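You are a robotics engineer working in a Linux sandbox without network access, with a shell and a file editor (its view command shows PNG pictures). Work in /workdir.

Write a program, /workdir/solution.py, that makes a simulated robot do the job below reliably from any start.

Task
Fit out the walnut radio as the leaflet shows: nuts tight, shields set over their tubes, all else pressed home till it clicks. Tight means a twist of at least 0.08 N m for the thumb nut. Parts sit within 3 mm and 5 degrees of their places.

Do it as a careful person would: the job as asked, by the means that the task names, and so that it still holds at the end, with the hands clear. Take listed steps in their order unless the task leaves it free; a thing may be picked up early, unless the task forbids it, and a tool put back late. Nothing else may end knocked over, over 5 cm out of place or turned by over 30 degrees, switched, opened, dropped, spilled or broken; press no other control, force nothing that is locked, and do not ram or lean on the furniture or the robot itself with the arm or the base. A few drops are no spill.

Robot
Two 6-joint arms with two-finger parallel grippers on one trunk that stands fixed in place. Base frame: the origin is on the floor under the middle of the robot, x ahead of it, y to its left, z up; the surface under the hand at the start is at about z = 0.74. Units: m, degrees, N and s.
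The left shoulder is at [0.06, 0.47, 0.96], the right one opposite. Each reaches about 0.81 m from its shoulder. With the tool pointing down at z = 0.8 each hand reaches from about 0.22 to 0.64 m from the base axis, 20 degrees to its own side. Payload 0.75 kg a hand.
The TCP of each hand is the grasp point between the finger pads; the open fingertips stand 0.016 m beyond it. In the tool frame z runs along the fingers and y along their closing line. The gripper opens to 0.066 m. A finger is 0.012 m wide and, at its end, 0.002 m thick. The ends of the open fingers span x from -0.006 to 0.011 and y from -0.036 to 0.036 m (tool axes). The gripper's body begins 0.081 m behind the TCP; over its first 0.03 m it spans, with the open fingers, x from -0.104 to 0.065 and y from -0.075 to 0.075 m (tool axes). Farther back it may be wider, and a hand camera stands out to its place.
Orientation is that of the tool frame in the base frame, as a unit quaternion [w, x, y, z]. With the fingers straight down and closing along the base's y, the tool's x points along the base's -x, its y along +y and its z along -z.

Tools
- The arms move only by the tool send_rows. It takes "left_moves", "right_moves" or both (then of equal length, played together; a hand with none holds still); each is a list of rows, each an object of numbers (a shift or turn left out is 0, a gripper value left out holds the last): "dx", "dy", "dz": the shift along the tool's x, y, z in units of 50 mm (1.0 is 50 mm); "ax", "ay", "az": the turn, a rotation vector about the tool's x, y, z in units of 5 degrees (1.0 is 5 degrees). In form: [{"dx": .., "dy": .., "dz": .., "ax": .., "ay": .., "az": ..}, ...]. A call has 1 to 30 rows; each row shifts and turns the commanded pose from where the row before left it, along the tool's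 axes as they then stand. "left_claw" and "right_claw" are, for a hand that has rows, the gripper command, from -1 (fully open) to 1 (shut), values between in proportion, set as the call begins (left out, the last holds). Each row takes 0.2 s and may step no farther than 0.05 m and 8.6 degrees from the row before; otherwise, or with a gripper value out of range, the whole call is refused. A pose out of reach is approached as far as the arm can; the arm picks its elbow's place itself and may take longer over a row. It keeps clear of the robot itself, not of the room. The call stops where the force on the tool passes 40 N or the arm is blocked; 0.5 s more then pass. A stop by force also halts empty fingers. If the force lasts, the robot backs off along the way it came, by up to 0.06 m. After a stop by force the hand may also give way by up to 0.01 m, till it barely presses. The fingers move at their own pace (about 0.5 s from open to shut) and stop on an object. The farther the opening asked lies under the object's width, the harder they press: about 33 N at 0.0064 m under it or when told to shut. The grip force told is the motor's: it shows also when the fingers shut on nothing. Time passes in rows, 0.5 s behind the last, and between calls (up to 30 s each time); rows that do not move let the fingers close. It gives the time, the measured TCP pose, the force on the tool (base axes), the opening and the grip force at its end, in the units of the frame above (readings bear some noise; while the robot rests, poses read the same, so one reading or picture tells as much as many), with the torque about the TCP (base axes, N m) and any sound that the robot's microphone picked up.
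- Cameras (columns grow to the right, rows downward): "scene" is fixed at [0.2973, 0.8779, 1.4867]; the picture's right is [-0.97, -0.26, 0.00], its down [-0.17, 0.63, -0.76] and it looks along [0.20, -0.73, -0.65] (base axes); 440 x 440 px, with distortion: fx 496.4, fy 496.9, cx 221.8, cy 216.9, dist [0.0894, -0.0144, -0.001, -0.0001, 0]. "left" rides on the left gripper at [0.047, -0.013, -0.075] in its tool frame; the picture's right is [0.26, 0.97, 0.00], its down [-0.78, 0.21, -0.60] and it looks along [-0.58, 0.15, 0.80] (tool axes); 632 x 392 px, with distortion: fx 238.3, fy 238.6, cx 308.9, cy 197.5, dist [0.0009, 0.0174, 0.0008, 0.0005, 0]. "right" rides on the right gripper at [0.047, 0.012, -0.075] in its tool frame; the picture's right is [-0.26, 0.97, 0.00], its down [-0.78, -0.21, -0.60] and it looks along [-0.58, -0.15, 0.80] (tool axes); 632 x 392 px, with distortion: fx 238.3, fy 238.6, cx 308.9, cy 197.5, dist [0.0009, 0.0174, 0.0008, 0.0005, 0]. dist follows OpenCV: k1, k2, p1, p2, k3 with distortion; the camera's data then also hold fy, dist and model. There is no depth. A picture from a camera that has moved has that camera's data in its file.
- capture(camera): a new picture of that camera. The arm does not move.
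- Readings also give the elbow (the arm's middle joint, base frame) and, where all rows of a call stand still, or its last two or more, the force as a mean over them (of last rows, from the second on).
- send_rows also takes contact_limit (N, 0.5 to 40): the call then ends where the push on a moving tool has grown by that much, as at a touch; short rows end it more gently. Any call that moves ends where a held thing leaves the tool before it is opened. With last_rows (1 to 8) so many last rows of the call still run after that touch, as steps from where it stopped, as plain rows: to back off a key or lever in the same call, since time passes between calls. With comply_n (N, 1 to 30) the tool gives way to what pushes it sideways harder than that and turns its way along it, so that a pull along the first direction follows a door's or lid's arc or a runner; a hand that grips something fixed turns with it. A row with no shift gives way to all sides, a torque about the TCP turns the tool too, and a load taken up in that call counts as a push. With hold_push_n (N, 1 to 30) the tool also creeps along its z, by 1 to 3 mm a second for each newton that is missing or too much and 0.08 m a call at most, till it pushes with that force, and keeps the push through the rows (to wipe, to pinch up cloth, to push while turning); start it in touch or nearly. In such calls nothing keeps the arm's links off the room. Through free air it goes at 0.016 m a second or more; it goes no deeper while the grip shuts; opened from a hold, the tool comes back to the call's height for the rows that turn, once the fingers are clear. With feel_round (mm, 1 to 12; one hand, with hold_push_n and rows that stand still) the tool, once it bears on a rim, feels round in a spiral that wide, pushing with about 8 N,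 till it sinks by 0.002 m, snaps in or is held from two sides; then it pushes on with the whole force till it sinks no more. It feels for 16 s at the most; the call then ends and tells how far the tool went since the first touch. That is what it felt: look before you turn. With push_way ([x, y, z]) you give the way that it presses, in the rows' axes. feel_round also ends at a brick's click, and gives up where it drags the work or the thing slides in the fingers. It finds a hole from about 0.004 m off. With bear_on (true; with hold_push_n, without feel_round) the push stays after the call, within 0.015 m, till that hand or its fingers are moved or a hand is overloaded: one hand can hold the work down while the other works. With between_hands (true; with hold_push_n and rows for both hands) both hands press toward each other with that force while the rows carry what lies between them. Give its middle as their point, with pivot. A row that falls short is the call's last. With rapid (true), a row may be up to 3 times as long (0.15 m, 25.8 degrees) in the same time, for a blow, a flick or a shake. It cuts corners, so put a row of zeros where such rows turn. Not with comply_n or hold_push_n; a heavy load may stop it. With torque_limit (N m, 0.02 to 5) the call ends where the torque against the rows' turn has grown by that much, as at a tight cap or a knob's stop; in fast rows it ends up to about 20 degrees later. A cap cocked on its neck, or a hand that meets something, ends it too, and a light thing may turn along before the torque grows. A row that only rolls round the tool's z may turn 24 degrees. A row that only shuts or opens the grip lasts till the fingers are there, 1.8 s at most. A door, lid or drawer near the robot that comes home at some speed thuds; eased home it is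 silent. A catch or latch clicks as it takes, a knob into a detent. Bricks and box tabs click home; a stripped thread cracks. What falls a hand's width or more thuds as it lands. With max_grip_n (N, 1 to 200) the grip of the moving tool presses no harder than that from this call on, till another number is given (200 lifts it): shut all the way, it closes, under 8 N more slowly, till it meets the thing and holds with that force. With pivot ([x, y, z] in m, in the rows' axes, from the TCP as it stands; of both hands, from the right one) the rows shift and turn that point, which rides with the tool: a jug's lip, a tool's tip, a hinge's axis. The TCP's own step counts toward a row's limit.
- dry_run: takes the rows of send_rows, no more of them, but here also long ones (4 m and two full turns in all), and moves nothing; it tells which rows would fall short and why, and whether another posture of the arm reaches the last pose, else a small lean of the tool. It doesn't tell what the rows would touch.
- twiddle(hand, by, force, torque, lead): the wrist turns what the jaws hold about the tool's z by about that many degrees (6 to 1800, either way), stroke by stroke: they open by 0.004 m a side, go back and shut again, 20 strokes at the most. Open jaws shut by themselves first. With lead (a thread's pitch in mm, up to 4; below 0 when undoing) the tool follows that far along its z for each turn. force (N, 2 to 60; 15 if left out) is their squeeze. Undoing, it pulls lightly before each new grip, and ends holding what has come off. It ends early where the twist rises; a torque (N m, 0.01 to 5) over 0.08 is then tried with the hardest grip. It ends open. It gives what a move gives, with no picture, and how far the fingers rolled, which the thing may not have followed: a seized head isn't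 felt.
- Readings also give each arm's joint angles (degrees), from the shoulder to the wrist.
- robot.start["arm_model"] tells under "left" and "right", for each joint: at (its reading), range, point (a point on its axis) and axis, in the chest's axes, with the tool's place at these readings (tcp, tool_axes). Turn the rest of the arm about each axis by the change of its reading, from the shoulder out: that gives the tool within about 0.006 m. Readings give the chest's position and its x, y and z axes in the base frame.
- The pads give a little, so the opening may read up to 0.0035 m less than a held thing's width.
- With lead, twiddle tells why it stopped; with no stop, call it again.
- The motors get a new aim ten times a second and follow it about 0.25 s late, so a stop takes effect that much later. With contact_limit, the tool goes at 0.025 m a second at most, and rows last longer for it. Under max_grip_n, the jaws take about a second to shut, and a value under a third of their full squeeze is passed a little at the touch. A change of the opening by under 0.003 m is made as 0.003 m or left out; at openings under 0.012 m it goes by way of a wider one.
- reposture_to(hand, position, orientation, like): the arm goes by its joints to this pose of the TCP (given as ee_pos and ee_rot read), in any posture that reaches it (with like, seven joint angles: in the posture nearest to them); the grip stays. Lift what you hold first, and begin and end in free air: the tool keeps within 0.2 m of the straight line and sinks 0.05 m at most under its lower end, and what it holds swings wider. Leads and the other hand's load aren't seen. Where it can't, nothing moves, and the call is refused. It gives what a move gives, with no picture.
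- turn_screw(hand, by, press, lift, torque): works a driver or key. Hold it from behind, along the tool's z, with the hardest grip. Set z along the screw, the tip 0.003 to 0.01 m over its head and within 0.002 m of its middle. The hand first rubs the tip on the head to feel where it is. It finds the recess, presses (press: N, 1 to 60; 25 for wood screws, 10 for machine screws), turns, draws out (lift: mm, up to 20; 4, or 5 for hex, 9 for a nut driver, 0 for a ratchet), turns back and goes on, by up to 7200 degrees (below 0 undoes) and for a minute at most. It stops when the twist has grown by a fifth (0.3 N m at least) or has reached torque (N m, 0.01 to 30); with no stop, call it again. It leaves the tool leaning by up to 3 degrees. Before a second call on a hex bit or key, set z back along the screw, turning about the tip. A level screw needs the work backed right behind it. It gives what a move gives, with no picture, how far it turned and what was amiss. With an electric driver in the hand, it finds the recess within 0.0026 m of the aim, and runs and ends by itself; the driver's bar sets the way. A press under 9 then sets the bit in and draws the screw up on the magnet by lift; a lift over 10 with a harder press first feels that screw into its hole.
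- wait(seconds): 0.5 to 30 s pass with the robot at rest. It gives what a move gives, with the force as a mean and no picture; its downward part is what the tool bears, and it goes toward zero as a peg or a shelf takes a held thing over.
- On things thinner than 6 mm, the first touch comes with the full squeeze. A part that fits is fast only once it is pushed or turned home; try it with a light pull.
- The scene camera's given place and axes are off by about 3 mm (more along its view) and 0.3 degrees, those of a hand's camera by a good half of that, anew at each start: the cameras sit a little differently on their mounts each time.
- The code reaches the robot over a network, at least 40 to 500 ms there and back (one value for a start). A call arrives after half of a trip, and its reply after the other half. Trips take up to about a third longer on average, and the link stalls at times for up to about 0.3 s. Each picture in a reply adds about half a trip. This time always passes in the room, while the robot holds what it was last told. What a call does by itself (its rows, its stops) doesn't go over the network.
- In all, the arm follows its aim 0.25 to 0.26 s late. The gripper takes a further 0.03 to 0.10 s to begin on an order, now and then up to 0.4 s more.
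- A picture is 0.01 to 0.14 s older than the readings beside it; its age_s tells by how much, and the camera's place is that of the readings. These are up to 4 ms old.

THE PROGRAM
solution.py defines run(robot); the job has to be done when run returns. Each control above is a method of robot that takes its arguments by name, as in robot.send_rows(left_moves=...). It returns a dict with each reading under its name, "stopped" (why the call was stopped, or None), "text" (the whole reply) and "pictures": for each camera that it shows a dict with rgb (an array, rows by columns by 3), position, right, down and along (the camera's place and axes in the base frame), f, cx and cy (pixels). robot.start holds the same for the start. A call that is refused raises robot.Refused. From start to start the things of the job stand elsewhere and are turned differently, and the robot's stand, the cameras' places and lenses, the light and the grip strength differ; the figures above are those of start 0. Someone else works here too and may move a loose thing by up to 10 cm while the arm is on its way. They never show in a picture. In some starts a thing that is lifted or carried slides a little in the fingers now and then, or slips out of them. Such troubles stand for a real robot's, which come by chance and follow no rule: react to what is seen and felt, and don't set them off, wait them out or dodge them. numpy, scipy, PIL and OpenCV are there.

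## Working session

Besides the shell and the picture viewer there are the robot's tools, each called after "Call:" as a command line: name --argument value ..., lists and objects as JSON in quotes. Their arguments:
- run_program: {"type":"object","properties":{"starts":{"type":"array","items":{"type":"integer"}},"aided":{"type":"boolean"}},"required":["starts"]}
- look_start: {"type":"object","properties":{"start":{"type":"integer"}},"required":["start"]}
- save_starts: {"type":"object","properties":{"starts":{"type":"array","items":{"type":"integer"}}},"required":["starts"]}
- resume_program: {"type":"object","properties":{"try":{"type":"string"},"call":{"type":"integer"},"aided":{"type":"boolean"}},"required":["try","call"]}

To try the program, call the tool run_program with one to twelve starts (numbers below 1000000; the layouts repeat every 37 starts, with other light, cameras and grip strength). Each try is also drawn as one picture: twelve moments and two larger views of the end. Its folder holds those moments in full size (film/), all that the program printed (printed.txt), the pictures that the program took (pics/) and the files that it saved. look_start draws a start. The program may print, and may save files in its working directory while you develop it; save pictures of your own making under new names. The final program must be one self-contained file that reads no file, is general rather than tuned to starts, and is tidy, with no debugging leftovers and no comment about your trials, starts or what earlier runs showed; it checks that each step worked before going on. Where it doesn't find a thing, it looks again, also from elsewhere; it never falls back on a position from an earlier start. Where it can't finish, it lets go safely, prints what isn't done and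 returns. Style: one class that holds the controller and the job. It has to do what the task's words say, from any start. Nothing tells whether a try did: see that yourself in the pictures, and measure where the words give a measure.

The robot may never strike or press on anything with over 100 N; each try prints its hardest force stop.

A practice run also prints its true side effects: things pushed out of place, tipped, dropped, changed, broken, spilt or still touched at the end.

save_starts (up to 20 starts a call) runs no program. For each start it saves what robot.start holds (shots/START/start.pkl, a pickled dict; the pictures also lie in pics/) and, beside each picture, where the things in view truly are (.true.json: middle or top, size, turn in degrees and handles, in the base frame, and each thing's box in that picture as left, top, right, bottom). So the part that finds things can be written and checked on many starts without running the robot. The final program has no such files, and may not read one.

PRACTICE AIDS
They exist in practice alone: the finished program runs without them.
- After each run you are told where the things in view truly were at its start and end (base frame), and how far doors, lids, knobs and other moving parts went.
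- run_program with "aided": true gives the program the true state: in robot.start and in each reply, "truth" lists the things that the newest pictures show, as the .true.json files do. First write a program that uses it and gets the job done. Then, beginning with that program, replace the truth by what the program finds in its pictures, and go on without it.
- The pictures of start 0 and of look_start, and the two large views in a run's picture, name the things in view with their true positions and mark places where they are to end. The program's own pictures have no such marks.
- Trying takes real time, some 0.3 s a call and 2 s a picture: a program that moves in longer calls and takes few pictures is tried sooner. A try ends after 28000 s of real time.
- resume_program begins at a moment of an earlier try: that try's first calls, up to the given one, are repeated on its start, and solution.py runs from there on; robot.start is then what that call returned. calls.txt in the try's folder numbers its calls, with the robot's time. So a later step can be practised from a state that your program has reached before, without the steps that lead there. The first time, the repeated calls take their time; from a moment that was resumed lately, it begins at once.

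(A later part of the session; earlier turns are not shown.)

```bash
cd /workdir && cat src/c_vis.py src/c_wshape.py src/c_xkinds.py
```

```text
# ---------------------------------------------------------------- pictures and edges

def pixels(view, points):
    """Where points given in the camera's frame lie in its picture."""
    depth = np.maximum(points[..., 2], 4 * MM)
    x, y = np.clip(points[..., 0] / depth, -9, 9), np.clip(points[..., 1] / depth, -9, 9)
    k1, k2, p1, p2 = view.dist[:4]
    r2 = np.minimum(x * x + y * y, 2.6)
    gain = 1 + k1 * r2 + k2 * r2 * r2 + 2 * p1 * y + 2 * p2 * x
    return np.stack([x * gain + p2 * r2, y * gain + p1 * r2], -1) * view.focal + view.centre


def sample(image, spots, how=cv2.INTER_CUBIC):
    flat = spots.reshape(-1, 2).astype(np.float32)
    grid = np.resize(flat, (len(flat) // 1000 + 1, 1000, 2))
    values = cv2.remap(image, grid, None, how, borderMode=cv2.BORDER_REPLICATE)
    return values.reshape(-1, *image.shape[2:])[:len(flat)].reshape(spots.shape[:-1] + image.shape[2:])


def in_sight(view, points, cover):
    """Which points (camera frame) lie inside the picture and outside the covered pixels."""
    spots = pixels(view, points)
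    inside = (points[..., 2] > 0.02) & (spots > 3).all(-1) & (spots < np.array(cover.shape[::-1]) - 4).all(-1)
    return inside & (sample(cover, spots, cv2.INTER_NEAREST) == 0)


def paint_hull(view, cover, points, margin):
    """Covers the outline of a convex body given in the camera's frame."""
    if points[:, 2].max() > 0.01:
        hull = cv2.convexHull(np.round(pixels(view, points)).astype(np.int32))
        cv2.fillConvexPoly(cover, hull, 1)
        cv2.polylines(cover, [hull], True, 1, 2 * margin)


def edge_set(points, tangents, outward, weights=GREY, mode=CONTRAST):
    """One row for each edge point: place, direction, outward side, colour weights, mode."""
    count = len(points)
    return np.hstack([np.broadcast_to(column, (count, 3)) for column in (points, tangents, outward, weights)]
                     + [np.full((count, 1), mode)])


def ring(centre, radius, count, weights=GREY, mode=CONTRAST):
    """The edge points of a level circle given in mm."""
    angles = np.arange(count) * 2 * np.pi / count
    outward = np.c_[np.cos(angles), np.sin(angles), np.zeros(count)]
    return edge_set((np.array(centre) + radius * outward) * MM, np.cross(UP, outward), outward, weights, mode)


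def find_edges(view, frame, edges, reach):
    """Looks across each edge for its place in the picture; frame takes the model to the camera."""
    here = carry(frame, edges[:, :3])
    spots = pixels(view, here)
    along = unit(pixels(view, here + 1e-4 * edges[:, 3:6] @ frame[:3, :3].T) - spots)
    across = along[:, ::-1] * [-1, 1]
    side = ((pixels(view, here + 1e-4 * edges[:, 6:9] @ frame[:3, :3].T) - spots) * across).sum(1)
    across *= np.where(side < 0, -1, 1)[:, None]
    offsets = np.arange(-reach - 2.5, reach + 2.6, 0.5)
    line = spots[:, None] + offsets[:, None] * across[:, None]
    colour = sum(sample(view.image, line + k * along[:, None]) for k in (-1, 0, 1)) / 3
    level = (colour * edges[:, None, 9:12]).sum(2)
    strength = np.choose(edges[:, 12:].astype(int), [
        level[:, 3:-5] - level[:, 5:-3],
        level[:, 4:-4] - (level[:, :-8] + level[:, 8:]) / 2,
        np.sqrt(((colour[:, 3:-5] - colour[:, 5:-3]) ** 2).mean(2))])
    offsets = offsets[5:-5]
    before, middle, after = strength[:, :-2], strength[:, 1:-1], strength[:, 2:]
    peaks = np.where((middle >= before) & (middle > after) & (middle > 3), middle, 0)
    best = np.arange(len(edges)), (np.sqrt(peaks) * np.exp(-0.5 * (offsets / reach) ** 2)).argmax(1)
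    bend = np.minimum(before[best] - 2 * middle[best] + after[best], -1e-6)
    offset = offsets[best[1]] + 0.25 * np.clip((before[best] - after[best]) / bend, -2, 2)
    return spots + offset[:, None] * across, across, np.minimum(peaks[best] / 15, 1)


def fit_edges(view, prior, spread, outline, cover, reaches, start=None):
    """Fits a model's pose in the camera's frame to the picture's edges, under a Gaussian prior.

    outline gives the edges that can be seen from an eye in the model's frame. The result's
    share is the part of those edges that was found where the fitted pose puts them; its merit
    also weighs how clear and how near they are.
    """
    frame = prior if start is None else start
    stiffness = np.linalg.inv(spread)
    for reach in reaches:
        edges = outline(inverse(frame)[:3, 3])
        edges = edges[in_sight(view, carry(frame, edges[:, :3]), cover)]
        if len(edges) < 15:
            return Record(frame=prior, spread=spread, share=0.0, merit=0.0, count=0, expected=len(edges))
        found, across, trust = find_edges(view, frame, edges, reach)
        for _ in range(3):
            here = carry(frame, edges[:, :3])
            miss = ((pixels(view, here) - found) * across).sum(1)
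            slope = across * view.focal / here[:, 2:]
            slope = np.c_[slope, -(slope * here[:, :2]).sum(1) / here[:, 2]] @ frame[:3, :3]
            jacobian = np.c_[slope, np.cross(edges[:, :3], slope)]
            weight = trust / (1 + (4 * miss / reach) ** 2) / max(0.7, reach / 4) ** 2
            information = jacobian.T @ (jacobian * weight[:, None]) + stiffness
            pull = jacobian.T @ (weight * miss) + stiffness @ twist_between(prior, frame)
            frame = nudged(frame, -np.linalg.solve(information, pull))
    hits = (np.abs(miss) < 0.8) & (trust > 0)
    return Record(frame=frame, spread=np.linalg.inv(information), share=hits.mean(), count=hits.sum(), expected=len(hits),
                  merit=np.mean(np.sqrt(trust) * np.exp(-2 * miss ** 2)))


def edge_field(image):
    """For each pixel, the direction of the edge there as a vector of twice its angle, 0 to 1 long."""
    level = np.log(image + 15)
    gx, gy = (cv2.Sobel(level, cv2.CV_32F, dx, 1 - dx, scale=1 / 8) for dx in (1, 0))
    xx, xy, yy = ((a * b).sum(2) for a, b in ((gx, gx), (gx, gy), (gy, gy)))
    return cv2.GaussianBlur(np.dstack([xx - yy, 2 * xy]) / (xx + yy + 0.04 ** 2)[..., None], (0, 0), 0.8)


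def masked_field(view, cover):
    """A picture's edge field and, third, whether a pixel is in sight."""
    seen = np.pad(1 - cover[2:-2, 2:-2], 2).astype(np.float32)[..., None]
    return np.dstack([view.field * seen, seen])


def match_edges(view, field, frame, edges, shifts):
    """For each shift (camera axes) of a model: how well its edges lie along the picture's, summed,
    and how many of them are in sight."""
    here = carry(frame, edges[:, :3])
    x, y = unit(pixels(view, here + 1e-4 * edges[:, 3:6] @ frame[:3, :3].T) - pixels(view, here)).T
    found = sample(field, pixels(view, (here + shifts[:, None]).astype(np.float32)), cv2.INTER_LINEAR)
    return found[..., 0] @ (y * y - x * x) - found[..., 1] @ (2 * x * y), found[..., 2].sum(1)


def tints_of(image, reference):
    """Each pixel's brightness, redness and blueness against a reference colour, as logarithms."""
    red, green, blue = np.moveaxis(np.log((image + 5) / (reference + 5)), 2, 0)
    return np.dstack([(red + green + blue) / 3, red - green, blue - green])


def finger_model(opening):
    edges = []
    for side in ((1, 1, 1), (1, -1, 1)):
        for start, end, outward, count in FINGER_EDGES:
            points = np.linspace(start, end, count) * MM + (0, opening / 2, 0)
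            edges.append(edge_set(points * side, unit(points[-1] - points[0]) * side, np.multiply(outward, side), -GREY, STEP))
    return np.vstack(edges)


def panel_model():
    """The edges on the radio's panel, and its cups as (x, y, inner radius, outer radius, height)."""
    edges = [ring((*at, 0), 29.7, 60, GREY, RIDGE) for at in DIAL_SHAFTS]
    edges += [ring((*at, 0), 16.66, 40, GREY, RIDGE) for at in KNOB_SHAFTS]
    edges += [ring((*at, 7.1), 7.05, 24, GREY, STEP) for at in STUDS]
    edges += [ring((*at, 0), 28.25, 60, GREY, STEP) for at in TUBE_SOCKETS[:2]]
    for at in TUBE_SOCKETS[2:]:
        edges += [ring((*at, 15.3), 19.3, 40, GREY, STEP), ring((*at, 15.3), 14.7, 40, -GREY, STEP)]
    for name, at in COIL_CUPS.items():
        edges += [ring((*at, 0), 27.3, 60, TINTS[name], STEP), ring((*at, 0), 20.6, 40, -TINTS[name], STEP),
                  ring((*at, 0), 16.8, 40, TINTS[name], STEP), ring((*at, 10.8), 16.7, 40, TINTS[name], STEP)]
    edges += [ring((*DRIVER_CUP, 9.1), 27.9, 60, 2 * GREY, STEP), ring((*DRIVER_CUP, 9.1), 24.4, 60, -2 * GREY, STEP)]
    for x, weights in ((PANEL_FRONT, WOOD), (PANEL_BACK, -GREY)):
        edges.append(edge_set(np.linspace((x, -150, 0), (x, 150, 0), 50) * MM, (0, 1, 0), (x, 0, 0), weights, STEP))
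    for y in (-PANEL_SIDE, PANEL_SIDE):
        edges.append(edge_set(np.linspace((-100, y, 0), (100, y, 0), 40) * MM, (1, 0, 0), (0, y, 0), WOOD, STEP))
    edges = np.vstack(edges)
    edges[:, 6:9] = unit(edges[:, 6:9])
    cups = [(*at, 15.4, 20.3, 15.1) for at in TUBE_SOCKETS] + [(*at, 17.1, 20.3, 10.6) for at in COIL_CUPS.values()]
    return edges, np.array(cups + [(*DRIVER_CUP, 24.4, 27.9, 8.8)]) * MM


def behind_cups(points, eye, cups):
    """Which points the cups' walls hide from the eye."""
    way = (eye - points)[:, None]
    start = points[:, None, :2] - cups[:, :2]
    first = np.clip((MM - points[:, None, 2]) / way[..., 2], 0, 1)
    last = np.clip((cups[:, 4] - points[:, None, 2]) / way[..., 2], 0, 1)
    nearest = np.clip(-(start * way[..., :2]).sum(2) / (way[..., :2] ** 2).sum(2), first, last)
    radii = [np.linalg.norm(start + t[..., None] * way[..., :2], axis=2) for t in (nearest, first, last)]
    return ((last > first + 1e-6) & (radii[0] < cups[:, 3]) & (np.maximum(radii[1], radii[2]) > cups[:, 2])).any(1)


def panel_pattern(yaw, pitch):
    """The panel's colours as seen from straight above, one pixel to each pitch (mm); rows run along x."""
    x, y = np.mgrid[-150:151:pitch, -200:201:pitch]
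    x, y = x * np.cos(yaw) + y * np.sin(yaw), y * np.cos(yaw) - x * np.sin(yaw)
    pattern = np.full(x.shape + (3,), 25, np.float32)
    pattern[(np.abs(x) > PANEL_BACK) | (np.abs(y) > PANEL_SIDE)] = 80, 60, 45
    marks = [(at, 28.7, 30.7, 110) for at in DIAL_SHAFTS] + [(at, 15.7, 17.7, 110) for at in KNOB_SHAFTS]
    marks += [(at, 0, 28, 130) for at in TUBE_SOCKETS[:2]] + [(at, 0, 7, 130) for at in STUDS]
    for name, colour in (("red", (150, 20, 20)), ("green", (25, 90, 35)), ("yellow", (170, 120, 15))):
        marks += [(COIL_CUPS[name], 0, 16, colour), (COIL_CUPS[name], 21, 27, colour)]
    for (cx, cy), inner, outer, colour in marks:
        radius = np.hypot(x - cx, y - cy)
        pattern[(radius >= inner) & (radius < outer)] = colour
    return pattern


def blotches(image, seen):
    """The colours of a top view less their surroundings', with tint counting more than brightness."""
    level = np.log(np.maximum(image, 0) + 20)
    level = (level - 0.75 * level.mean(2, keepdims=True)) * seen[..., None]
    near, far = (cv2.GaussianBlur(level, (0, 0), size) / (cv2.GaussianBlur(seen, (0, 0), size)[..., None] + 1e-3)
                 for size in (1.5, 8))
    return ((near - far) * seen[..., None]).astype(np.float32)


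# ---------------------------------------------------------------- the parts' shapes

def make_shape(stations):
    """A body swept by circles. Each station (mm) is radius, height, 1 if its rim shows as an
    edge and, for a bent body, its offset along x and its axis's lean toward x in degrees."""
    table = np.array([tuple(station) + (0,) * (5 - len(station)) for station in stations], float)
    radius, lean = table[:, 0] * MM, table[:, 4] * DEG
    centre = np.c_[table[:, 3], np.zeros(len(table)), table[:, 1]] * MM
    axis = np.c_[np.sin(lean), np.zeros(len(table)), np.cos(lean)]
    run, flare = np.linalg.norm(np.diff(centre, axis=0), axis=1), np.diff(radius)
    normal = unit(np.c_[run, -flare])
    walls, rims = [], []
    for k in np.flatnonzero(run > 0):
        count = int(np.hypot(run[k], flare[k]) / (2 * MM)) + 1
        for t in (np.arange(count) + 0.5) / count:
            walls.append(np.r_[centre[k] + t * (centre[k + 1] - centre[k]), unit(centre[k + 1] - centre[k]),
                               radius[k] + t * flare[k], normal[k]])
    for k, faces in enumerate(zip(np.r_[[(0, -1)], normal], np.r_[normal, [(0, 1)]])):
        circle = ring((0, 0, 0), table[k, 0], int(2.5 * table[k, 0]) + 14)
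        points, tangent, outward = (circle[:, c:c + 3] @ about_y(lean[k]).T for c in (0, 3, 6))
        sides = [radial * outward + axial * axis[k] for radial, axial in faces]
        rims.append(np.c_[edge_set(centre[k] + points, tangent, outward), sides[0], sides[1],
                          np.full(len(points), table[k, 2])])
    solid = run > 0
    cones = Record(start=centre[:-1][solid], axis=unit(np.diff(centre, axis=0))[solid], length=run[solid],
                   radius=radius[:-1][solid], flare=(flare / np.maximum(run, 1e-9))[solid])
    rims = np.vstack(rims)
    middle = (rims[:, :3].min(0) + rims[:, :3].max(0)) / 2
    walls = np.array(walls)
    inside = np.vstack([walls[:, :3] + 0.55 * walls[:, 6:7] * about_z(angle)[0] for angle in np.arange(4) * np.pi / 2])
    return Record(walls=walls, inside=inside[::len(inside) // 17], rims=rims, cones=cones, height=rims[:, 2].max(), radius=radius.max(),
                  middle=middle, span=np.linalg.norm(rims[:, :3] - middle, axis=1).max())


def gap_to(shape, points):
    """About how far points lie outside a body; below zero inside it."""
    cones = shape.cones
    height = points @ cones.axis.T - (cones.start * cones.axis).sum(1)
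    squared = (points ** 2).sum(-1, keepdims=True) - 2 * points @ cones.start.T + (cones.start ** 2).sum(1)
    out, within = np.sqrt(np.maximum(squared - height ** 2, 0)) - cones.radius, np.clip(height, 0, cones.length)
    nearest = np.clip((height + cones.flare * out) / (1 + cones.flare ** 2), 0, cones.length)
    wall = np.hypot(out - cones.flare * nearest, height - nearest)
    return np.where(out > cones.flare * within, wall, np.where(within == height, -wall, np.abs(height - within))).min(-1)


def outline_of(shape, eye):
    """The edges of a body that an eye sees: its contour and its marked rims."""
    centre, axis, (radius, radial, axial) = shape.walls[:, :3], shape.walls[:, 3:6], shape.walls[:, 6:].T
    height = ((eye - centre) * axis).sum(1)
    toward = eye - centre - height[:, None] * axis
    cosine = (radius - axial / radial * height) / np.linalg.norm(toward, axis=1)
    edges = []
    for side in (1, -1):
        sine = side * np.sqrt(np.maximum(1 - cosine ** 2, 0))
        out = cosine[:, None] * unit(toward) + sine[:, None] * np.cross(axis, unit(toward))
        edges.append(edge_set(centre + radius[:, None] * out, radial[:, None] * axis - axial[:, None] * out,
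                              radial[:, None] * out + axial[:, None] * axis)[np.abs(cosine) < 1])
    rims = shape.rims
    below, above = (((eye - rims[:, :3]) * rims[:, c:c + 3]).sum(1) > 0 for c in (13, 16))
    edges = np.vstack(edges + [rims[(below != above) | (below & (rims[:, 19] > 0)), :13]])
    steps = np.geomspace(1.5 * MM, 2.5 * shape.radius, 10)[:, None]
    rays = edges[:, None, :3] + steps * unit(eye - edges[:, :3])[:, None]
    return edges[gap_to(shape, rays).min(1) > -0.3 * MM]


def tint_scores(views, shape, frame, shifts):
    """For each shift of a body: how much of it has the colour that is looked for, in all these views."""
    points = (carry(frame, shape.inside) + shifts[:, None]).astype(np.float32)
    like, seen = sum(sample(view.likeness, pixels(view, carry(view.to_camera, points)), cv2.INTER_LINEAR)
                     for view in views).mean(1).T
    return like / (seen + 0.3)


def edge_scores(views, shape, frame, shifts):
    """For a square of shifts of a body: how well its edges show in all these views, each one step off at most."""
    total, weight, side = 0, 0.5, round(len(shifts) ** 0.5)
    for view in views:
        edges = outline_of(shape, inverse(view.to_camera @ frame)[:3, 3])
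        edges = edges[::max(1, len(edges) // 60)]
        fitting, seen = match_edges(view, view.beside, view.to_camera @ frame, edges, shifts @ view.to_camera[:3, :3].T)
        total += cv2.dilate(fitting.reshape(side, side), np.ones((3, 3))).ravel() / len(edges)
        weight += seen / len(edges)
    return total / weight


def kind(stations, tint, grip, width, entry, rest, home=0.5, above=0, stand=0):
    """A sort of part, with its tint as tints_of gives it. In mm: where it is gripped and how wide it
    is there; how high above the panel its foot meets its place, comes to rest and sits when home;
    how high it must start from to pass over something; how high above the table it is laid out."""
    shape = make_shape(stations)
    return Record(shape=shape, bent=shape.middle[0] > 5 * MM, tint=np.array(tint), grip=grip * MM, width=width * MM,
                  entry=entry * MM, rest=rest * MM, home=home * MM, above=max(above, entry) * MM, stand=stand * MM)


def coil(tint):
    return kind([(15.7, 0, 1), (15.7, 17.9, 0), (16.7, 17.9, 1), (16.7, 54.5, 1), (15.7, 54.5, 0), (15.7, 57.3, 0),
                 (17.5, 57.3, 1), (17.5, 60.9, 0), (16.5, 62, 0), (12.2, 62, 1)], tint, grip=44, width=33.4, entry=10.8, rest=2)


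HORN_BEND = [(12.55 + 6.05 * t, 87.9 + 39.7 * np.sin(t * np.pi / 2), 0, 39.7 * (1 - np.cos(t * np.pi / 2)), 90 * t)
             for t in np.linspace(0, 1, 9)]
HORN_BELL = [(18.6 + 38.9 * (0.24 * t + 0.76 * t ** 3.5), 127.6, t == 1, 39.7 + 60 * t, 90)
             for t in np.linspace(0, 1, 8)[1:]]
KINDS = {
    "nut": kind([(9.5, 0, 1), (9.5, 14, 1), (2.6, 14, 1)], (-0.9, 0.22, -0.67),
                grip=8.5, width=18.8, entry=20, rest=13, home=8.4),
    "tube": kind([(14.5, 0, 1), (14.5, 29.3, 1), (14, 29.3, 0), (15.3, 38, 0), (17.05, 48, 0), (18.5, 58, 0), (19, 65, 0),
                  (18.8, 70.9, 1), (18, 75, 0), (16.6, 80, 0), (13.5, 84, 0), (8.1, 87.5, 0), (3.1, 90, 0)], (-0.8, 0.03, 0.08),
                 grip=62, width=36, entry=15.3, rest=2, stand=6),
    "shield": kind([(23.8, 0, 1), (23.8, 95.8, 1), (20.9, 100, 1), (6.8, 100, 1)], (-0.2, 0, 0.04),
                   grip=78, width=47.6, entry=15.3, rest=0, above=90),
    "red coil": coil((-0.75, 1, 0.07)),
    "green coil": coil((-0.8, -0.78, -0.42)),
    "yellow coil": coil((-0.4, 0.16, -1.05)),
    "dial": kind([(27, 0, 1), (27, 2.1, 0), (15, 9.6, 0), (15, 21.6, 1), (13.5, 23.1, 0), (6, 24, 0)], (-1.2, 0, 0.15),
                 grip=18, width=29, entry=12, rest=2.5, home=1),
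    "knob": kind([(13.1, 0, 1), (13.1, 21.9, 1), (11.5, 23, 0), (6, 24, 0)], (-0.75, 0.42, -0.26),
                 grip=13, width=26, entry=12, rest=2.5, home=1),
    "driver": kind([(23.9, 0, 1), (23.9, 25, 0), (22.5, 26.7, 1), (14.1, 26.7, 0), (14.1, 45.8, 0), (13.8, 46.1, 1),
                    (10.9, 46.1, 1)], (-0.25, 0, 0.09), grip=37, width=27.6, entry=9.1, rest=2),
    "horn": kind([(9, 0, 1), (9, 17.8, 0), (12.2, 17.8, 1), (12.2, 24, 1), (9, 24, 1)] + HORN_BEND + HORN_BELL,
                 (-1.1, 0, 0.12), grip=33, width=19.6, entry=46, rest=30.5, home=28.3, stand=6),
}
# The leaflet's steps. Neighbours are fitted in the order that leaves the hand most room.
STEPS = ([("nut", at) for at in STUDS] + [("tube", at) for at in TUBE_SOCKETS[::-1]]
         + [("shield", at) for at in TUBE_SOCKETS[1::-1]]
         + [(colour + " coil", COIL_CUPS[colour]) for colour in ("yellow", "green", "red")]
         + [("dial", at) for at in DIAL_SHAFTS] + [("knob", at) for at in KNOB_SHAFTS]
         + [("driver", DRIVER_CUP), ("horn", DRIVER_CUP)])


def retreat(kind, tool):
    """The shift that takes the open fingers off a part: over its top, or back from under a bend."""
    return -0.05 * tool[:3, 2] if kind.bent else (kind.shape.height - kind.grip + 0.025) * UP


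@lru_cache(None)
def hand_points(opening):
    """Points all over the hand in the tool frame; the first 12 lie on the fingertips."""
    tip = np.linspace(FINGER[0][:2], FINGER[0][[2, 1]] + (0, 0, -0.012), 3).reshape(-1, 3)
    linkage = np.array([(x, y, z) for x in (-28, 28) for y in (10, 42) for z in (-81, -105)]) * MM
    wedge = np.vstack([FINGER[0], FINGER[0][5] * (-1, 1, 1)])
    pieces = [np.linspace(piece[:, None], piece[None], 6).reshape(-1, 3) for piece in (wedge, FINGER[1], linkage)]
    finger = np.unique(np.round(np.vstack(pieces) / (4 * MM)), axis=0) * 4 * MM
    finger = finger[finger[:, 2] < 0]
    points = [(piece + (0, opening / 2, 0)) * (1, side, 1) for piece in (tip, finger) for side in (1, -1)]
    for low, high in HAND_BOXES:
        box = np.stack(np.meshgrid(*[np.linspace(a, b, (b - a) // 16 + 2) for a, b in zip(low, high)]), -1).reshape(-1, 3)
        points.append(box[((box == low) | (box == high)).any(1)] * MM)
    return np.vstack(points)
```

```bash
cd /workdir && cat src/d_cls.py src/e_find.py
```

```text
class RadioFitter:
    """Controls both arms and does the job. One hand works at a time while the other is parked.

    A step that doesn't work out raises RuntimeError, and the part is then tried afresh.
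    """

    def __init__(self, robot):
        self.robot = robot
        self.state = robot.start
        chest = np.array(self.state["chest position"]).round(3)
        self.shoulder = {h: chest + self.state["arm_model"][h]["point"][1] for h in HANDS}
        self.mount = {h: pose(np.array(at) * MM, turn(np.array(by) * DEG)) for h, (at, by) in CAMERA_MOUNT.items()}
        self.joints = {h: self.read_joints(h) for h in HANDS}
        self.aim = {h: None for h in HANDS}
        self.sag = {h: SAG.copy() for h in HANDS}
        # One filter holds both arms' errors and, last, the radio's x, y and yaw.
        self.belief = np.r_[np.zeros(30), 0.52, 0, 0]
        self.doubt = np.diag(np.r_[ARM_SPREAD, ARM_SPREAD, 0, 0, 0] ** 2)
        self.panel_edges, self.cups = panel_model()
        self.hand = HANDS[0]
        self.first_radio = None
        self.parts = []
        self.boards = []
        self.load = None
        self.sounds = []
        self.done = 0

    # ------------------------------------------------------------ where the arms are

    def read_joints(self, hand):
        w, x, y, z = self.state[hand + "_ee_rot"]
        tool = pose(self.state[hand + "_ee_pos"], Rotation.from_quat([x, y, z, w]).as_matrix())
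        return joints_for(self.shoulder[hand], tool)

    def errors(self, hand, belief=None):
        belief = self.belief if belief is None else belief
        return belief[:15] if hand == "left" else belief[15:30]

    def tool_at(self, hand, joints, belief=None):
        """Where the tool truly is at these joint readings."""
        errors = self.errors(hand, belief)
        return shifted(forward(self.shoulder[hand], joints + errors[:6])[0], errors[6:9])

    def tool(self):
        return self.tool_at(self.hand, self.joints[self.hand])

    def lens(self, hand, belief=None):
        """The camera's true pose in the tool frame."""
        return nudged(self.mount[hand], self.errors(hand, belief)[9:])

    def readings_for(self, hand, tool):
        errors = self.errors(hand)
        return joints_for(self.shoulder[hand], shifted(tool, -errors[6:9])) - errors[:6]

    def reaches(self, hand, tool):
        joints = self.readings_for(hand, tool)
        return (joints > JOINT_LOW).all() and (joints < JOINT_HIGH).all()

    def bearing(self, hand, point):
        x, y = point[:2] - self.shoulder[hand][:2]
        return np.arctan2(y, x)

    def opening(self):
        return self.state[self.hand + "_gripper_width"]

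    def radio(self, belief=None):
        x, y, yaw = (self.belief if belief is None else belief)[30:]
        return pose((x, y, PANEL), about_z(yaw))

    def place(self, at, height):
        """The point at this height over a place on the panel, which is given in mm."""
        return carry(self.radio(), (at[0] * MM, at[1] * MM, height))

    # ------------------------------------------------------------ moving

    def note(self, reply):
        self.state = reply
        self.joints = {h: self.read_joints(h) for h in HANDS}
        self.sounds.append(reply.get("heard", ""))

    def resting_lead(self, joints):
        reach = UPPER_ARM * np.sin(joints[1] + ELBOW_OFFSET) + FOREARM * np.sin(joints[1] + joints[2])
        return self.sag[self.hand] + SAG_PER_REACH * reach

    def anchor(self):
        """Gives the arm its commanded pose outright, as rows can only step on from the last one."""
        joints = self.joints[self.hand]
        aim = self.aim[self.hand] = forward(self.shoulder[self.hand], joints + self.resting_lead(joints))[0]
        x, y, z, w = Rotation.from_matrix(aim[:3, :3]).as_quat().tolist()
        self.note(self.robot.reposture_to(hand=self.hand, position=aim[:3, 3].tolist(), orientation=[w, x, y, z],
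                                          like=list(self.state[self.hand + "_joint angles"])))

    def command(self, aims, **options):
        """Sends the commanded pose through these poses; returns why a call stopped, if one did."""
        rows, last = [], self.aim[self.hand]
        for aim in aims:
            twist = twist_between(last, aim)
            count = int(max(np.linalg.norm(twist[:3]) / 0.048, np.linalg.norm(twist[3:]) / (8.4 * DEG))) + 1
            for k in range(count):
                row = np.r_[twist[:3] @ turn(twist[3:] * k / count) / 0.05, twist[3:] / (5 * DEG)] / count
                rows.append(dict(zip(("dx", "dy", "dz", "ax", "ay", "az"), row.tolist())))
            last = aim
        for first in range(0, len(rows), 30):
            self.note(self.robot.send_rows(**{self.hand + "_moves": rows[first:first + 30]}, **options))
            stopped = self.state["stopped"]
            if stopped:
                self.anchor()
                return stopped
        self.aim[self.hand] = last
        return None

    def follow(self, way, push=0.0, toward=-UP, pause=0, **options):
        """Moves through these joint readings, each command leading by the joints' sag and play.

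        With push (N, or one for each) the commands also lead by what makes the pads bear that hard, down or toward.
        Without it they end in the middle of the play, so that the arm doesn't creep on.
        """
        shoulder, last = self.shoulder[self.hand], self.joints[self.hand]
        play = np.clip(joints_for(shoulder, self.aim[self.hand]) - last - self.resting_lead(last), -PLAY, PLAY)
        aims = [self.aim[self.hand]] * pause
        for joints, force in zip(way, np.broadcast_to(push, len(way))):
            moving = np.abs(joints - last) > 0.04 * DEG
            play, last = np.where(moving, np.sign(joints - last) * PLAY, play), np.where(moving, joints, last)
            tool, origins, axes = forward(shoulder, joints + self.errors(self.hand)[:6])
            load = force * np.cross(axes, carry(tool, PAD) - origins) @ toward / STIFFNESS
            resting = joints + self.resting_lead(joints) + load
            aims.append(forward(shoulder, resting + play)[0])
        aims += [aims[-1]] * 2 + [forward(shoulder, resting)[0]] * (0 if force else 2)
        return self.command(aims, **options)

    def line(self, start, end, step=0.03):
        """The joint readings along a straight move of the tool."""
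        twist = twist_between(start, end)
        count = int(max(np.linalg.norm(twist[:3]) / step, np.linalg.norm(twist[3:]) / (6 * DEG))) + 1
        return [self.readings_for(self.hand, nudged(start, twist * k / count)) for k in range(1, count + 1)]

    def drive(self, way, **options):
        """A move through free air. What the joints fall short by at its end is taken for sag."""
        stopped = self.follow(way, **options)
        if stopped:
            raise RuntimeError(stopped)
        sag = self.sag[self.hand] + SAG_LEARNING * np.clip(way[-1] - self.joints[self.hand], -0.5 * DEG, 0.5 * DEG)
        self.sag[self.hand] = np.clip(sag, SAG - SAG_RANGE, SAG + SAG_RANGE)

    def go(self, tool, step=0.03, **options):
        if not self.reaches(self.hand, tool):
            raise RuntimeError("it is out of reach")
        self.drive(self.line(self.tool(), tool, step), **options)

    def shift(self, way):
        self.drive(self.line(self.tool(), shifted(self.tool(), way), 0.008))

    def settle(self, tool, point, across, along):
        """Corrects the tool's pose till a point of it lies this near its goal, level and in height, or nearly so."""
        nearest = np.inf
        for slack in (1, 1, 1, 1.2, 1.4, 1.6, 1.8, 2):
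            self.go(tool, 4 * MM)
            miss = carry(self.tool(), point) - carry(tool, point)
            if np.hypot(*miss[:2]) < slack * across and abs(miss[2]) < slack * along:
                return
            nearest = min(nearest, np.linalg.norm(miss))
            if nearest > 4 * MM and slack > 1.3:
                raise RuntimeError("something is in the way")

    def jaws(self, opening):
        """The option of a call that sets the fingers to this opening."""
        return {self.hand + "_claw": float(np.clip(1 - 2 * opening / FULL_OPENING, -1, 1))}

    def grip(self, opening, **options):
        self.command([self.aim[self.hand]] * 3, **self.jaws(opening), **options)

    # ------------------------------------------------------------ looking

    def look(self):
        return self.view_of(self.hand, self.robot.capture(camera=self.hand)["pictures"][self.hand], self.opening())

    def view_of(self, hand, shot, opening):
        axes = Rotation.from_matrix(np.array([shot["right"], shot["down"], shot["along"]]).T).as_matrix()
        tool = pose(shot["position"], axes) @ inverse(self.mount[hand])
        view = Record(hand=hand, joints=joints_for(self.shoulder[hand], tool), opening=opening,
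                      image=cv2.GaussianBlur(shot["rgb"].astype(np.float32), (0, 0), 0.6),
                      focal=np.array([shot["f"], shot["fy"]]), centre=np.array([shot["cx"], shot["cy"]]),
                      dist=np.array(shot["dist"]), fingers=np.zeros(shot["rgb"].shape[:2], np.uint8))
        view.field = edge_field(view.image)
        for piece in FINGER:
            for side in (1, -1):
                corners = (piece + (0, opening / 2, 0)) * (1, side, 1)
                paint_hull(view, view.fingers, carry(inverse(self.lens(hand)), corners), 6)
        return view

    def camera(self, view, belief=None):
        return self.tool_at(view.hand, view.joints, belief) @ self.lens(view.hand, belief)

    def cover(self, view, behind=None):
        """The pixels taken up by the fingers and the known parts, or by those in front of one part."""
        cover, to_camera = view.fingers.copy(), inverse(self.camera(view))
        frames = [to_camera @ (self.tool_at(view.hand, view.joints) @ part.held if part is self.load else part.frame)
                  for part in self.parts]
        ranges = [np.linalg.norm(carry(frame, (0, 0, part.kind.grip))) for part, frame in zip(self.parts, frames)]
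        limit = min([np.inf] + [r for part, r in zip(self.parts, ranges) if part is behind])
        for part, frame, distance in zip(self.parts, frames, ranges):
            if distance < limit:
                paint_hull(view, cover, carry(frame, part.kind.shape.rims[::3, :3]), 2)
        return cover

    def scale_rings(self, view, shape, frame):
        """The pixels of the rings painted round the shafts, which look like a dial's rim, but for those behind a body."""
        rings, body, to_camera = np.zeros_like(view.fingers), np.zeros_like(view.fingers), inverse(self.camera(view))
        for point in carry(to_camera @ self.radio(), self.panel_edges[self.panel_edges[:, 12] == RIDGE, :3]):
            if point[2] > 0.04:
                cv2.circle(rings, pixels(view, point).round().astype(int).tolist(), round(2.1 * MM * view.focal[0] / point[2]), 1, -1)
        paint_hull(view, body, carry(to_camera @ frame, shape.rims[::3, :3]), 2)
        return rings > body

    def learn(self, view, place, outline, cover, reaches, least, start=None):
        """Fits a model whose pose in the camera's frame follows from the filter's state. If the
        share of its edges that was found is at least this, the filter learns from it."""
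        prior = place(self.belief)
        slopes = np.array([twist_between(prior, place(self.belief + step)) for step in np.eye(33) * 1e-5]).T / 1e-5
        jitter = np.array([twist_between(prior, pose(s[:3], turn(s[3:])) @ prior) for s in np.diag(VIEW_SPREAD)])
        spread = slopes @ self.doubt @ slopes.T + jitter.T @ jitter
        fit = fit_edges(view, prior, spread, outline, cover, reaches, start)
        fit.good = fit.share > least and fit.count > (20 if start is None else 70)
        if fit.good:
            gain = self.doubt @ slopes.T @ np.linalg.inv(spread)
            self.belief = self.belief + gain @ twist_between(prior, fit.frame)
            self.doubt = self.doubt - gain @ (spread - fit.spread) @ gain.T
            for part in self.parts:
                if part.seat is not None:
                    part.frame = self.radio() @ part.seat
        return fit

    def learn_panel(self, view, reaches=(5, 3, 2), start=None):
        def outline(eye):
            return self.panel_edges[~behind_cups(self.panel_edges[:, :3], eye, self.cups)]

        return self.learn(view, lambda belief: inverse(self.camera(view, belief)) @ self.radio(belief),
                          outline, self.cover(view), reaches, 0.55, start)

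    def learn_fingers(self, view):
        return self.learn(view, lambda belief: inverse(self.lens(view.hand, belief)), lambda eye: finger_model(view.opening),
                          np.zeros_like(view.fingers), (12, 10, 6, 4, 3, 2), 0.8)

    def spot_radio(self, view):
        """Searches a picture for the panel's pattern; returns its x, y and yaw."""
        pitch = 2
        x, y = np.mgrid[150:951:pitch, -500:601:pitch]
        points = carry(inverse(self.camera(view)), np.stack([x * MM, y * MM, np.full(x.shape, PANEL)], -1))
        seen = in_sight(view, points, view.fingers).astype(np.float32)
        top = blotches(sample(view.image, pixels(view, points)), seen)
        best = -np.inf, None
        for yaw in np.arange(-30, 31, 2.5) * DEG:
            pattern = panel_pattern(yaw, pitch)
            match = cv2.matchTemplate(top, blotches(pattern, np.ones(pattern.shape[:2], np.float32)), cv2.TM_CCORR)
            row, column = np.add(np.unravel_index(match.argmax(), match.shape), np.array(pattern.shape[:2]) // 2)
            if match.max() > best[0]:
                best = match.max(), np.array([x[row, column] * MM, y[row, column] * MM, yaw])
        return best[1]

    def acquire(self, view, forget):
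        """Finds the panel anywhere in a picture; with forget, the radio's old place counts for nothing."""
        kept = self.belief.copy(), self.doubt.copy()
        place = self.spot_radio(view)
        if forget:
            self.belief[30:] = place
            self.doubt[30:], self.doubt[:, 30:] = 0, 0
            self.doubt[30:, 30:] = np.diag([0.03, 0.03, 10 * DEG]) ** 2
        start = inverse(self.camera(view)) @ pose((place[0], place[1], PANEL), about_z(place[2]))
        fit = self.learn_panel(view, (12, 10, 8, 6, 4, 3, 2), start)
        if not fit.good:
            self.belief, self.doubt = kept
        return fit

    def follow_radio(self, view, drift=0.5):
        """Learns from a picture of the panel, which may have slid by about drift (mm) or been moved."""
        step = np.diag(np.r_[np.zeros(30), MM, MM, 0.2 * DEG] ** 2)
        kept = self.doubt = self.doubt + step * drift ** 2
        fit = self.learn_panel(view, (8, 5, 3, 2))
        if fit.expected < 25 or fit.share > 0.43 - 6 / fit.expected:
            return
        self.doubt = kept + step * 5 ** 2
        if not self.learn_panel(view, (12, 10, 8, 5, 3, 2)).good:
            self.doubt = kept
            if not self.acquire(view, True).good:
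                raise RuntimeError("the radio isn't where it was")

    def sight(self, view, part, guesses, shifts, spread):
        """Measures a part. Each guessed frame is tried with every shift (base axes); fits then start from
        the best few of them and keep within this spread, given in the part's own axes."""
        camera, shape = self.camera(view), part.kind.shape
        cover = self.cover(view, part) | self.scale_rings(view, shape, guesses[len(guesses) // 2])
        field, starts, fits = masked_field(view, cover), [], []

        def scores(frame, shifts):
            edges = outline_of(shape, inverse(frame)[:3, 3])
            fitting, seen = match_edges(view, field, frame, edges, shifts)
            return fitting / (seen + 15)

        for guess in guesses:
            score = scores(inverse(camera) @ guess, shifts @ camera[:3, :3])
            for _ in range(min(3, len(shifts))):
                best = shifts[score.argmax()]
                starts.append((score.max(), inverse(camera) @ shifted(guess, best)))
                score[np.linalg.norm(shifts - best, axis=1) < 2.5 * MM] = -1
        for _, start in sorted(starts, key=lambda start: -start[0])[:6]:
            fit = fit_edges(view, start, np.diag(spread) ** 2, lambda eye: outline_of(shape, eye), cover, (4, 3, 2, 2))
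            fit.score, fit.frame = scores(fit.frame, np.zeros((1, 3)))[0], camera @ fit.frame
            fit.worth, fit.good = fit.score + 0.7 * fit.merit, fit.score + fit.share > 0.76
            fits.append(fit)
        return max(fits, key=lambda fit: fit.worth)

    # ------------------------------------------------------------ getting to know the bench

    def beside_radio(self, offset, *angles):
        return self.facing(self.radio()[:3, 3] * (1, 1 if self.hand == "left" else -1, 1) + offset, *angles)

    def find_radio(self, forget):
        for offset in RADIO_SPOTS:
            self.travel(self.raised(self.beside_radio(offset, 0, 25), PANEL))
            if self.acquire(self.look(), forget).good:
                return
        raise RuntimeError("the radio isn't to be seen")

    def calibrate(self):
        """Learns the working arm's errors from several looks at the panel and one at the fingers."""
        self.find_radio(forget=self.hand == HANDS[0])
        for spot in PANEL_SPOTS:
            tool = self.beside_radio(*spot)
            if self.reaches(self.hand, tool):
                self.travel(tool)
                self.learn_panel(self.look(), (10, 8, 5, 3, 2))
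        self.travel(self.facing((0.40, 0.55, 0.97), 0))
        self.learn_fingers(self.look())

    def table_view(self, view):
        """Adds what a search needs to a view: its tints against the table's, and its edges beside the radio."""
        to_camera, cover = inverse(self.camera(view)), self.cover(view)
        corners = [(x * CABINET[0], y * CABINET[1], z) for x in (-1, 1) for y in (-1, 1) for z in (0, TABLE - PANEL)]
        paint_hull(view, cover, carry(to_camera @ self.radio(), corners), 2)
        table = carry(to_camera, TABLE_TILES)
        table = table[in_sight(view, table, cover) & (np.linalg.norm(table, axis=1) < 0.55)]
        view.tints = tints_of(view.image, np.median(sample(view.image, pixels(view, table)), 0))
        view.beside, view.to_camera = masked_field(view, cover), to_camera
        return view

    def search(self, views, kind):
        """Where on the table a part of this kind may stand: a score and a frame for each likely tile."""
        spread = np.r_[0.45, 0.1 + 0.2 * np.abs(kind.tint[1:])]
        for view in views:
            likeness = np.exp(-0.5 * (((view.tints - kind.tint) / spread) ** 2).sum(2))
            view.likeness = np.dstack([likeness * view.beside[..., 2], view.beside[..., 2]]).astype(np.float32)
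        shifts, found = TILE_SHIFTS, []
        for tile in TABLE_TILES:
            near = [view for view in views if np.linalg.norm(carry(view.to_camera, tile)) < 0.55]
            for yaw in np.arange(0, 360, 30 if kind.bent else 360) * DEG:
                frame = pose(tile + kind.stand * UP, about_z(yaw))
                if near and tint_scores(near, kind.shape, frame, shifts[::8]).max() > 0.2:
                    scores = np.sqrt(tint_scores(near, kind.shape, frame, shifts)) * edge_scores(near, kind.shape, frame, shifts)
                    found.append((scores.max(), shifted(frame, shifts[scores.argmax()])))
        return found

    def survey(self, rounds=1):
        """Finds the parts that are still loose in so many rounds of looks, and in more as long as some don't show."""
        fitted, views = [part for part in self.parts if part.seat is not None], []
        wanted = [name for name, _ in STEPS]
        for part in fitted:
            wanted.remove(part.name)
        for count, shift in enumerate(SURVEY_SHIFTS if wanted else (), 1):
            for hand in sorted(HANDS, key=lambda hand: hand != self.hand):
                self.use(hand)
                for position, *angles in TABLE_SPOTS:
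                    tool = self.facing(np.add(position, shift), *angles)
                    if self.reaches(hand, tool):
                        self.travel(tool, **self.jaws(FULL_OPENING))
                        views.append(self.look())
            if count < min(rounds, len(SURVEY_SHIFTS)):
                continue
            self.parts, missing = list(fitted), list(wanted)
            views = [self.table_view(view) for view in views]
            found = [(*match, name) for name in set(wanted) for match in self.search(views, KINDS[name])]
            for score, frame, name in sorted(found, key=lambda match: -match[0]):
                if score > 0.19 and name in missing and self.room(carry(frame, KINDS[name].shape.inside)).min() > 0:
                    if KINDS[name].bent:
                        frames = [frame @ pose(rotation=about_z(yaw)) for yaw in grid((20 * DEG, 4 * DEG))[:, 0]]
                        frame = max(frames, key=lambda each: edge_scores(views, KINDS[name].shape, each, TILE_SHIFTS).max())
                    self.parts.append(Record(name=name, kind=KINDS[name], frame=frame, seat=None))
                    missing.remove(name)
            if not missing:
                break
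        self.boards += [part.frame[:3, 3] for part in self.parts if part.kind.stand and part.seat is None]
```

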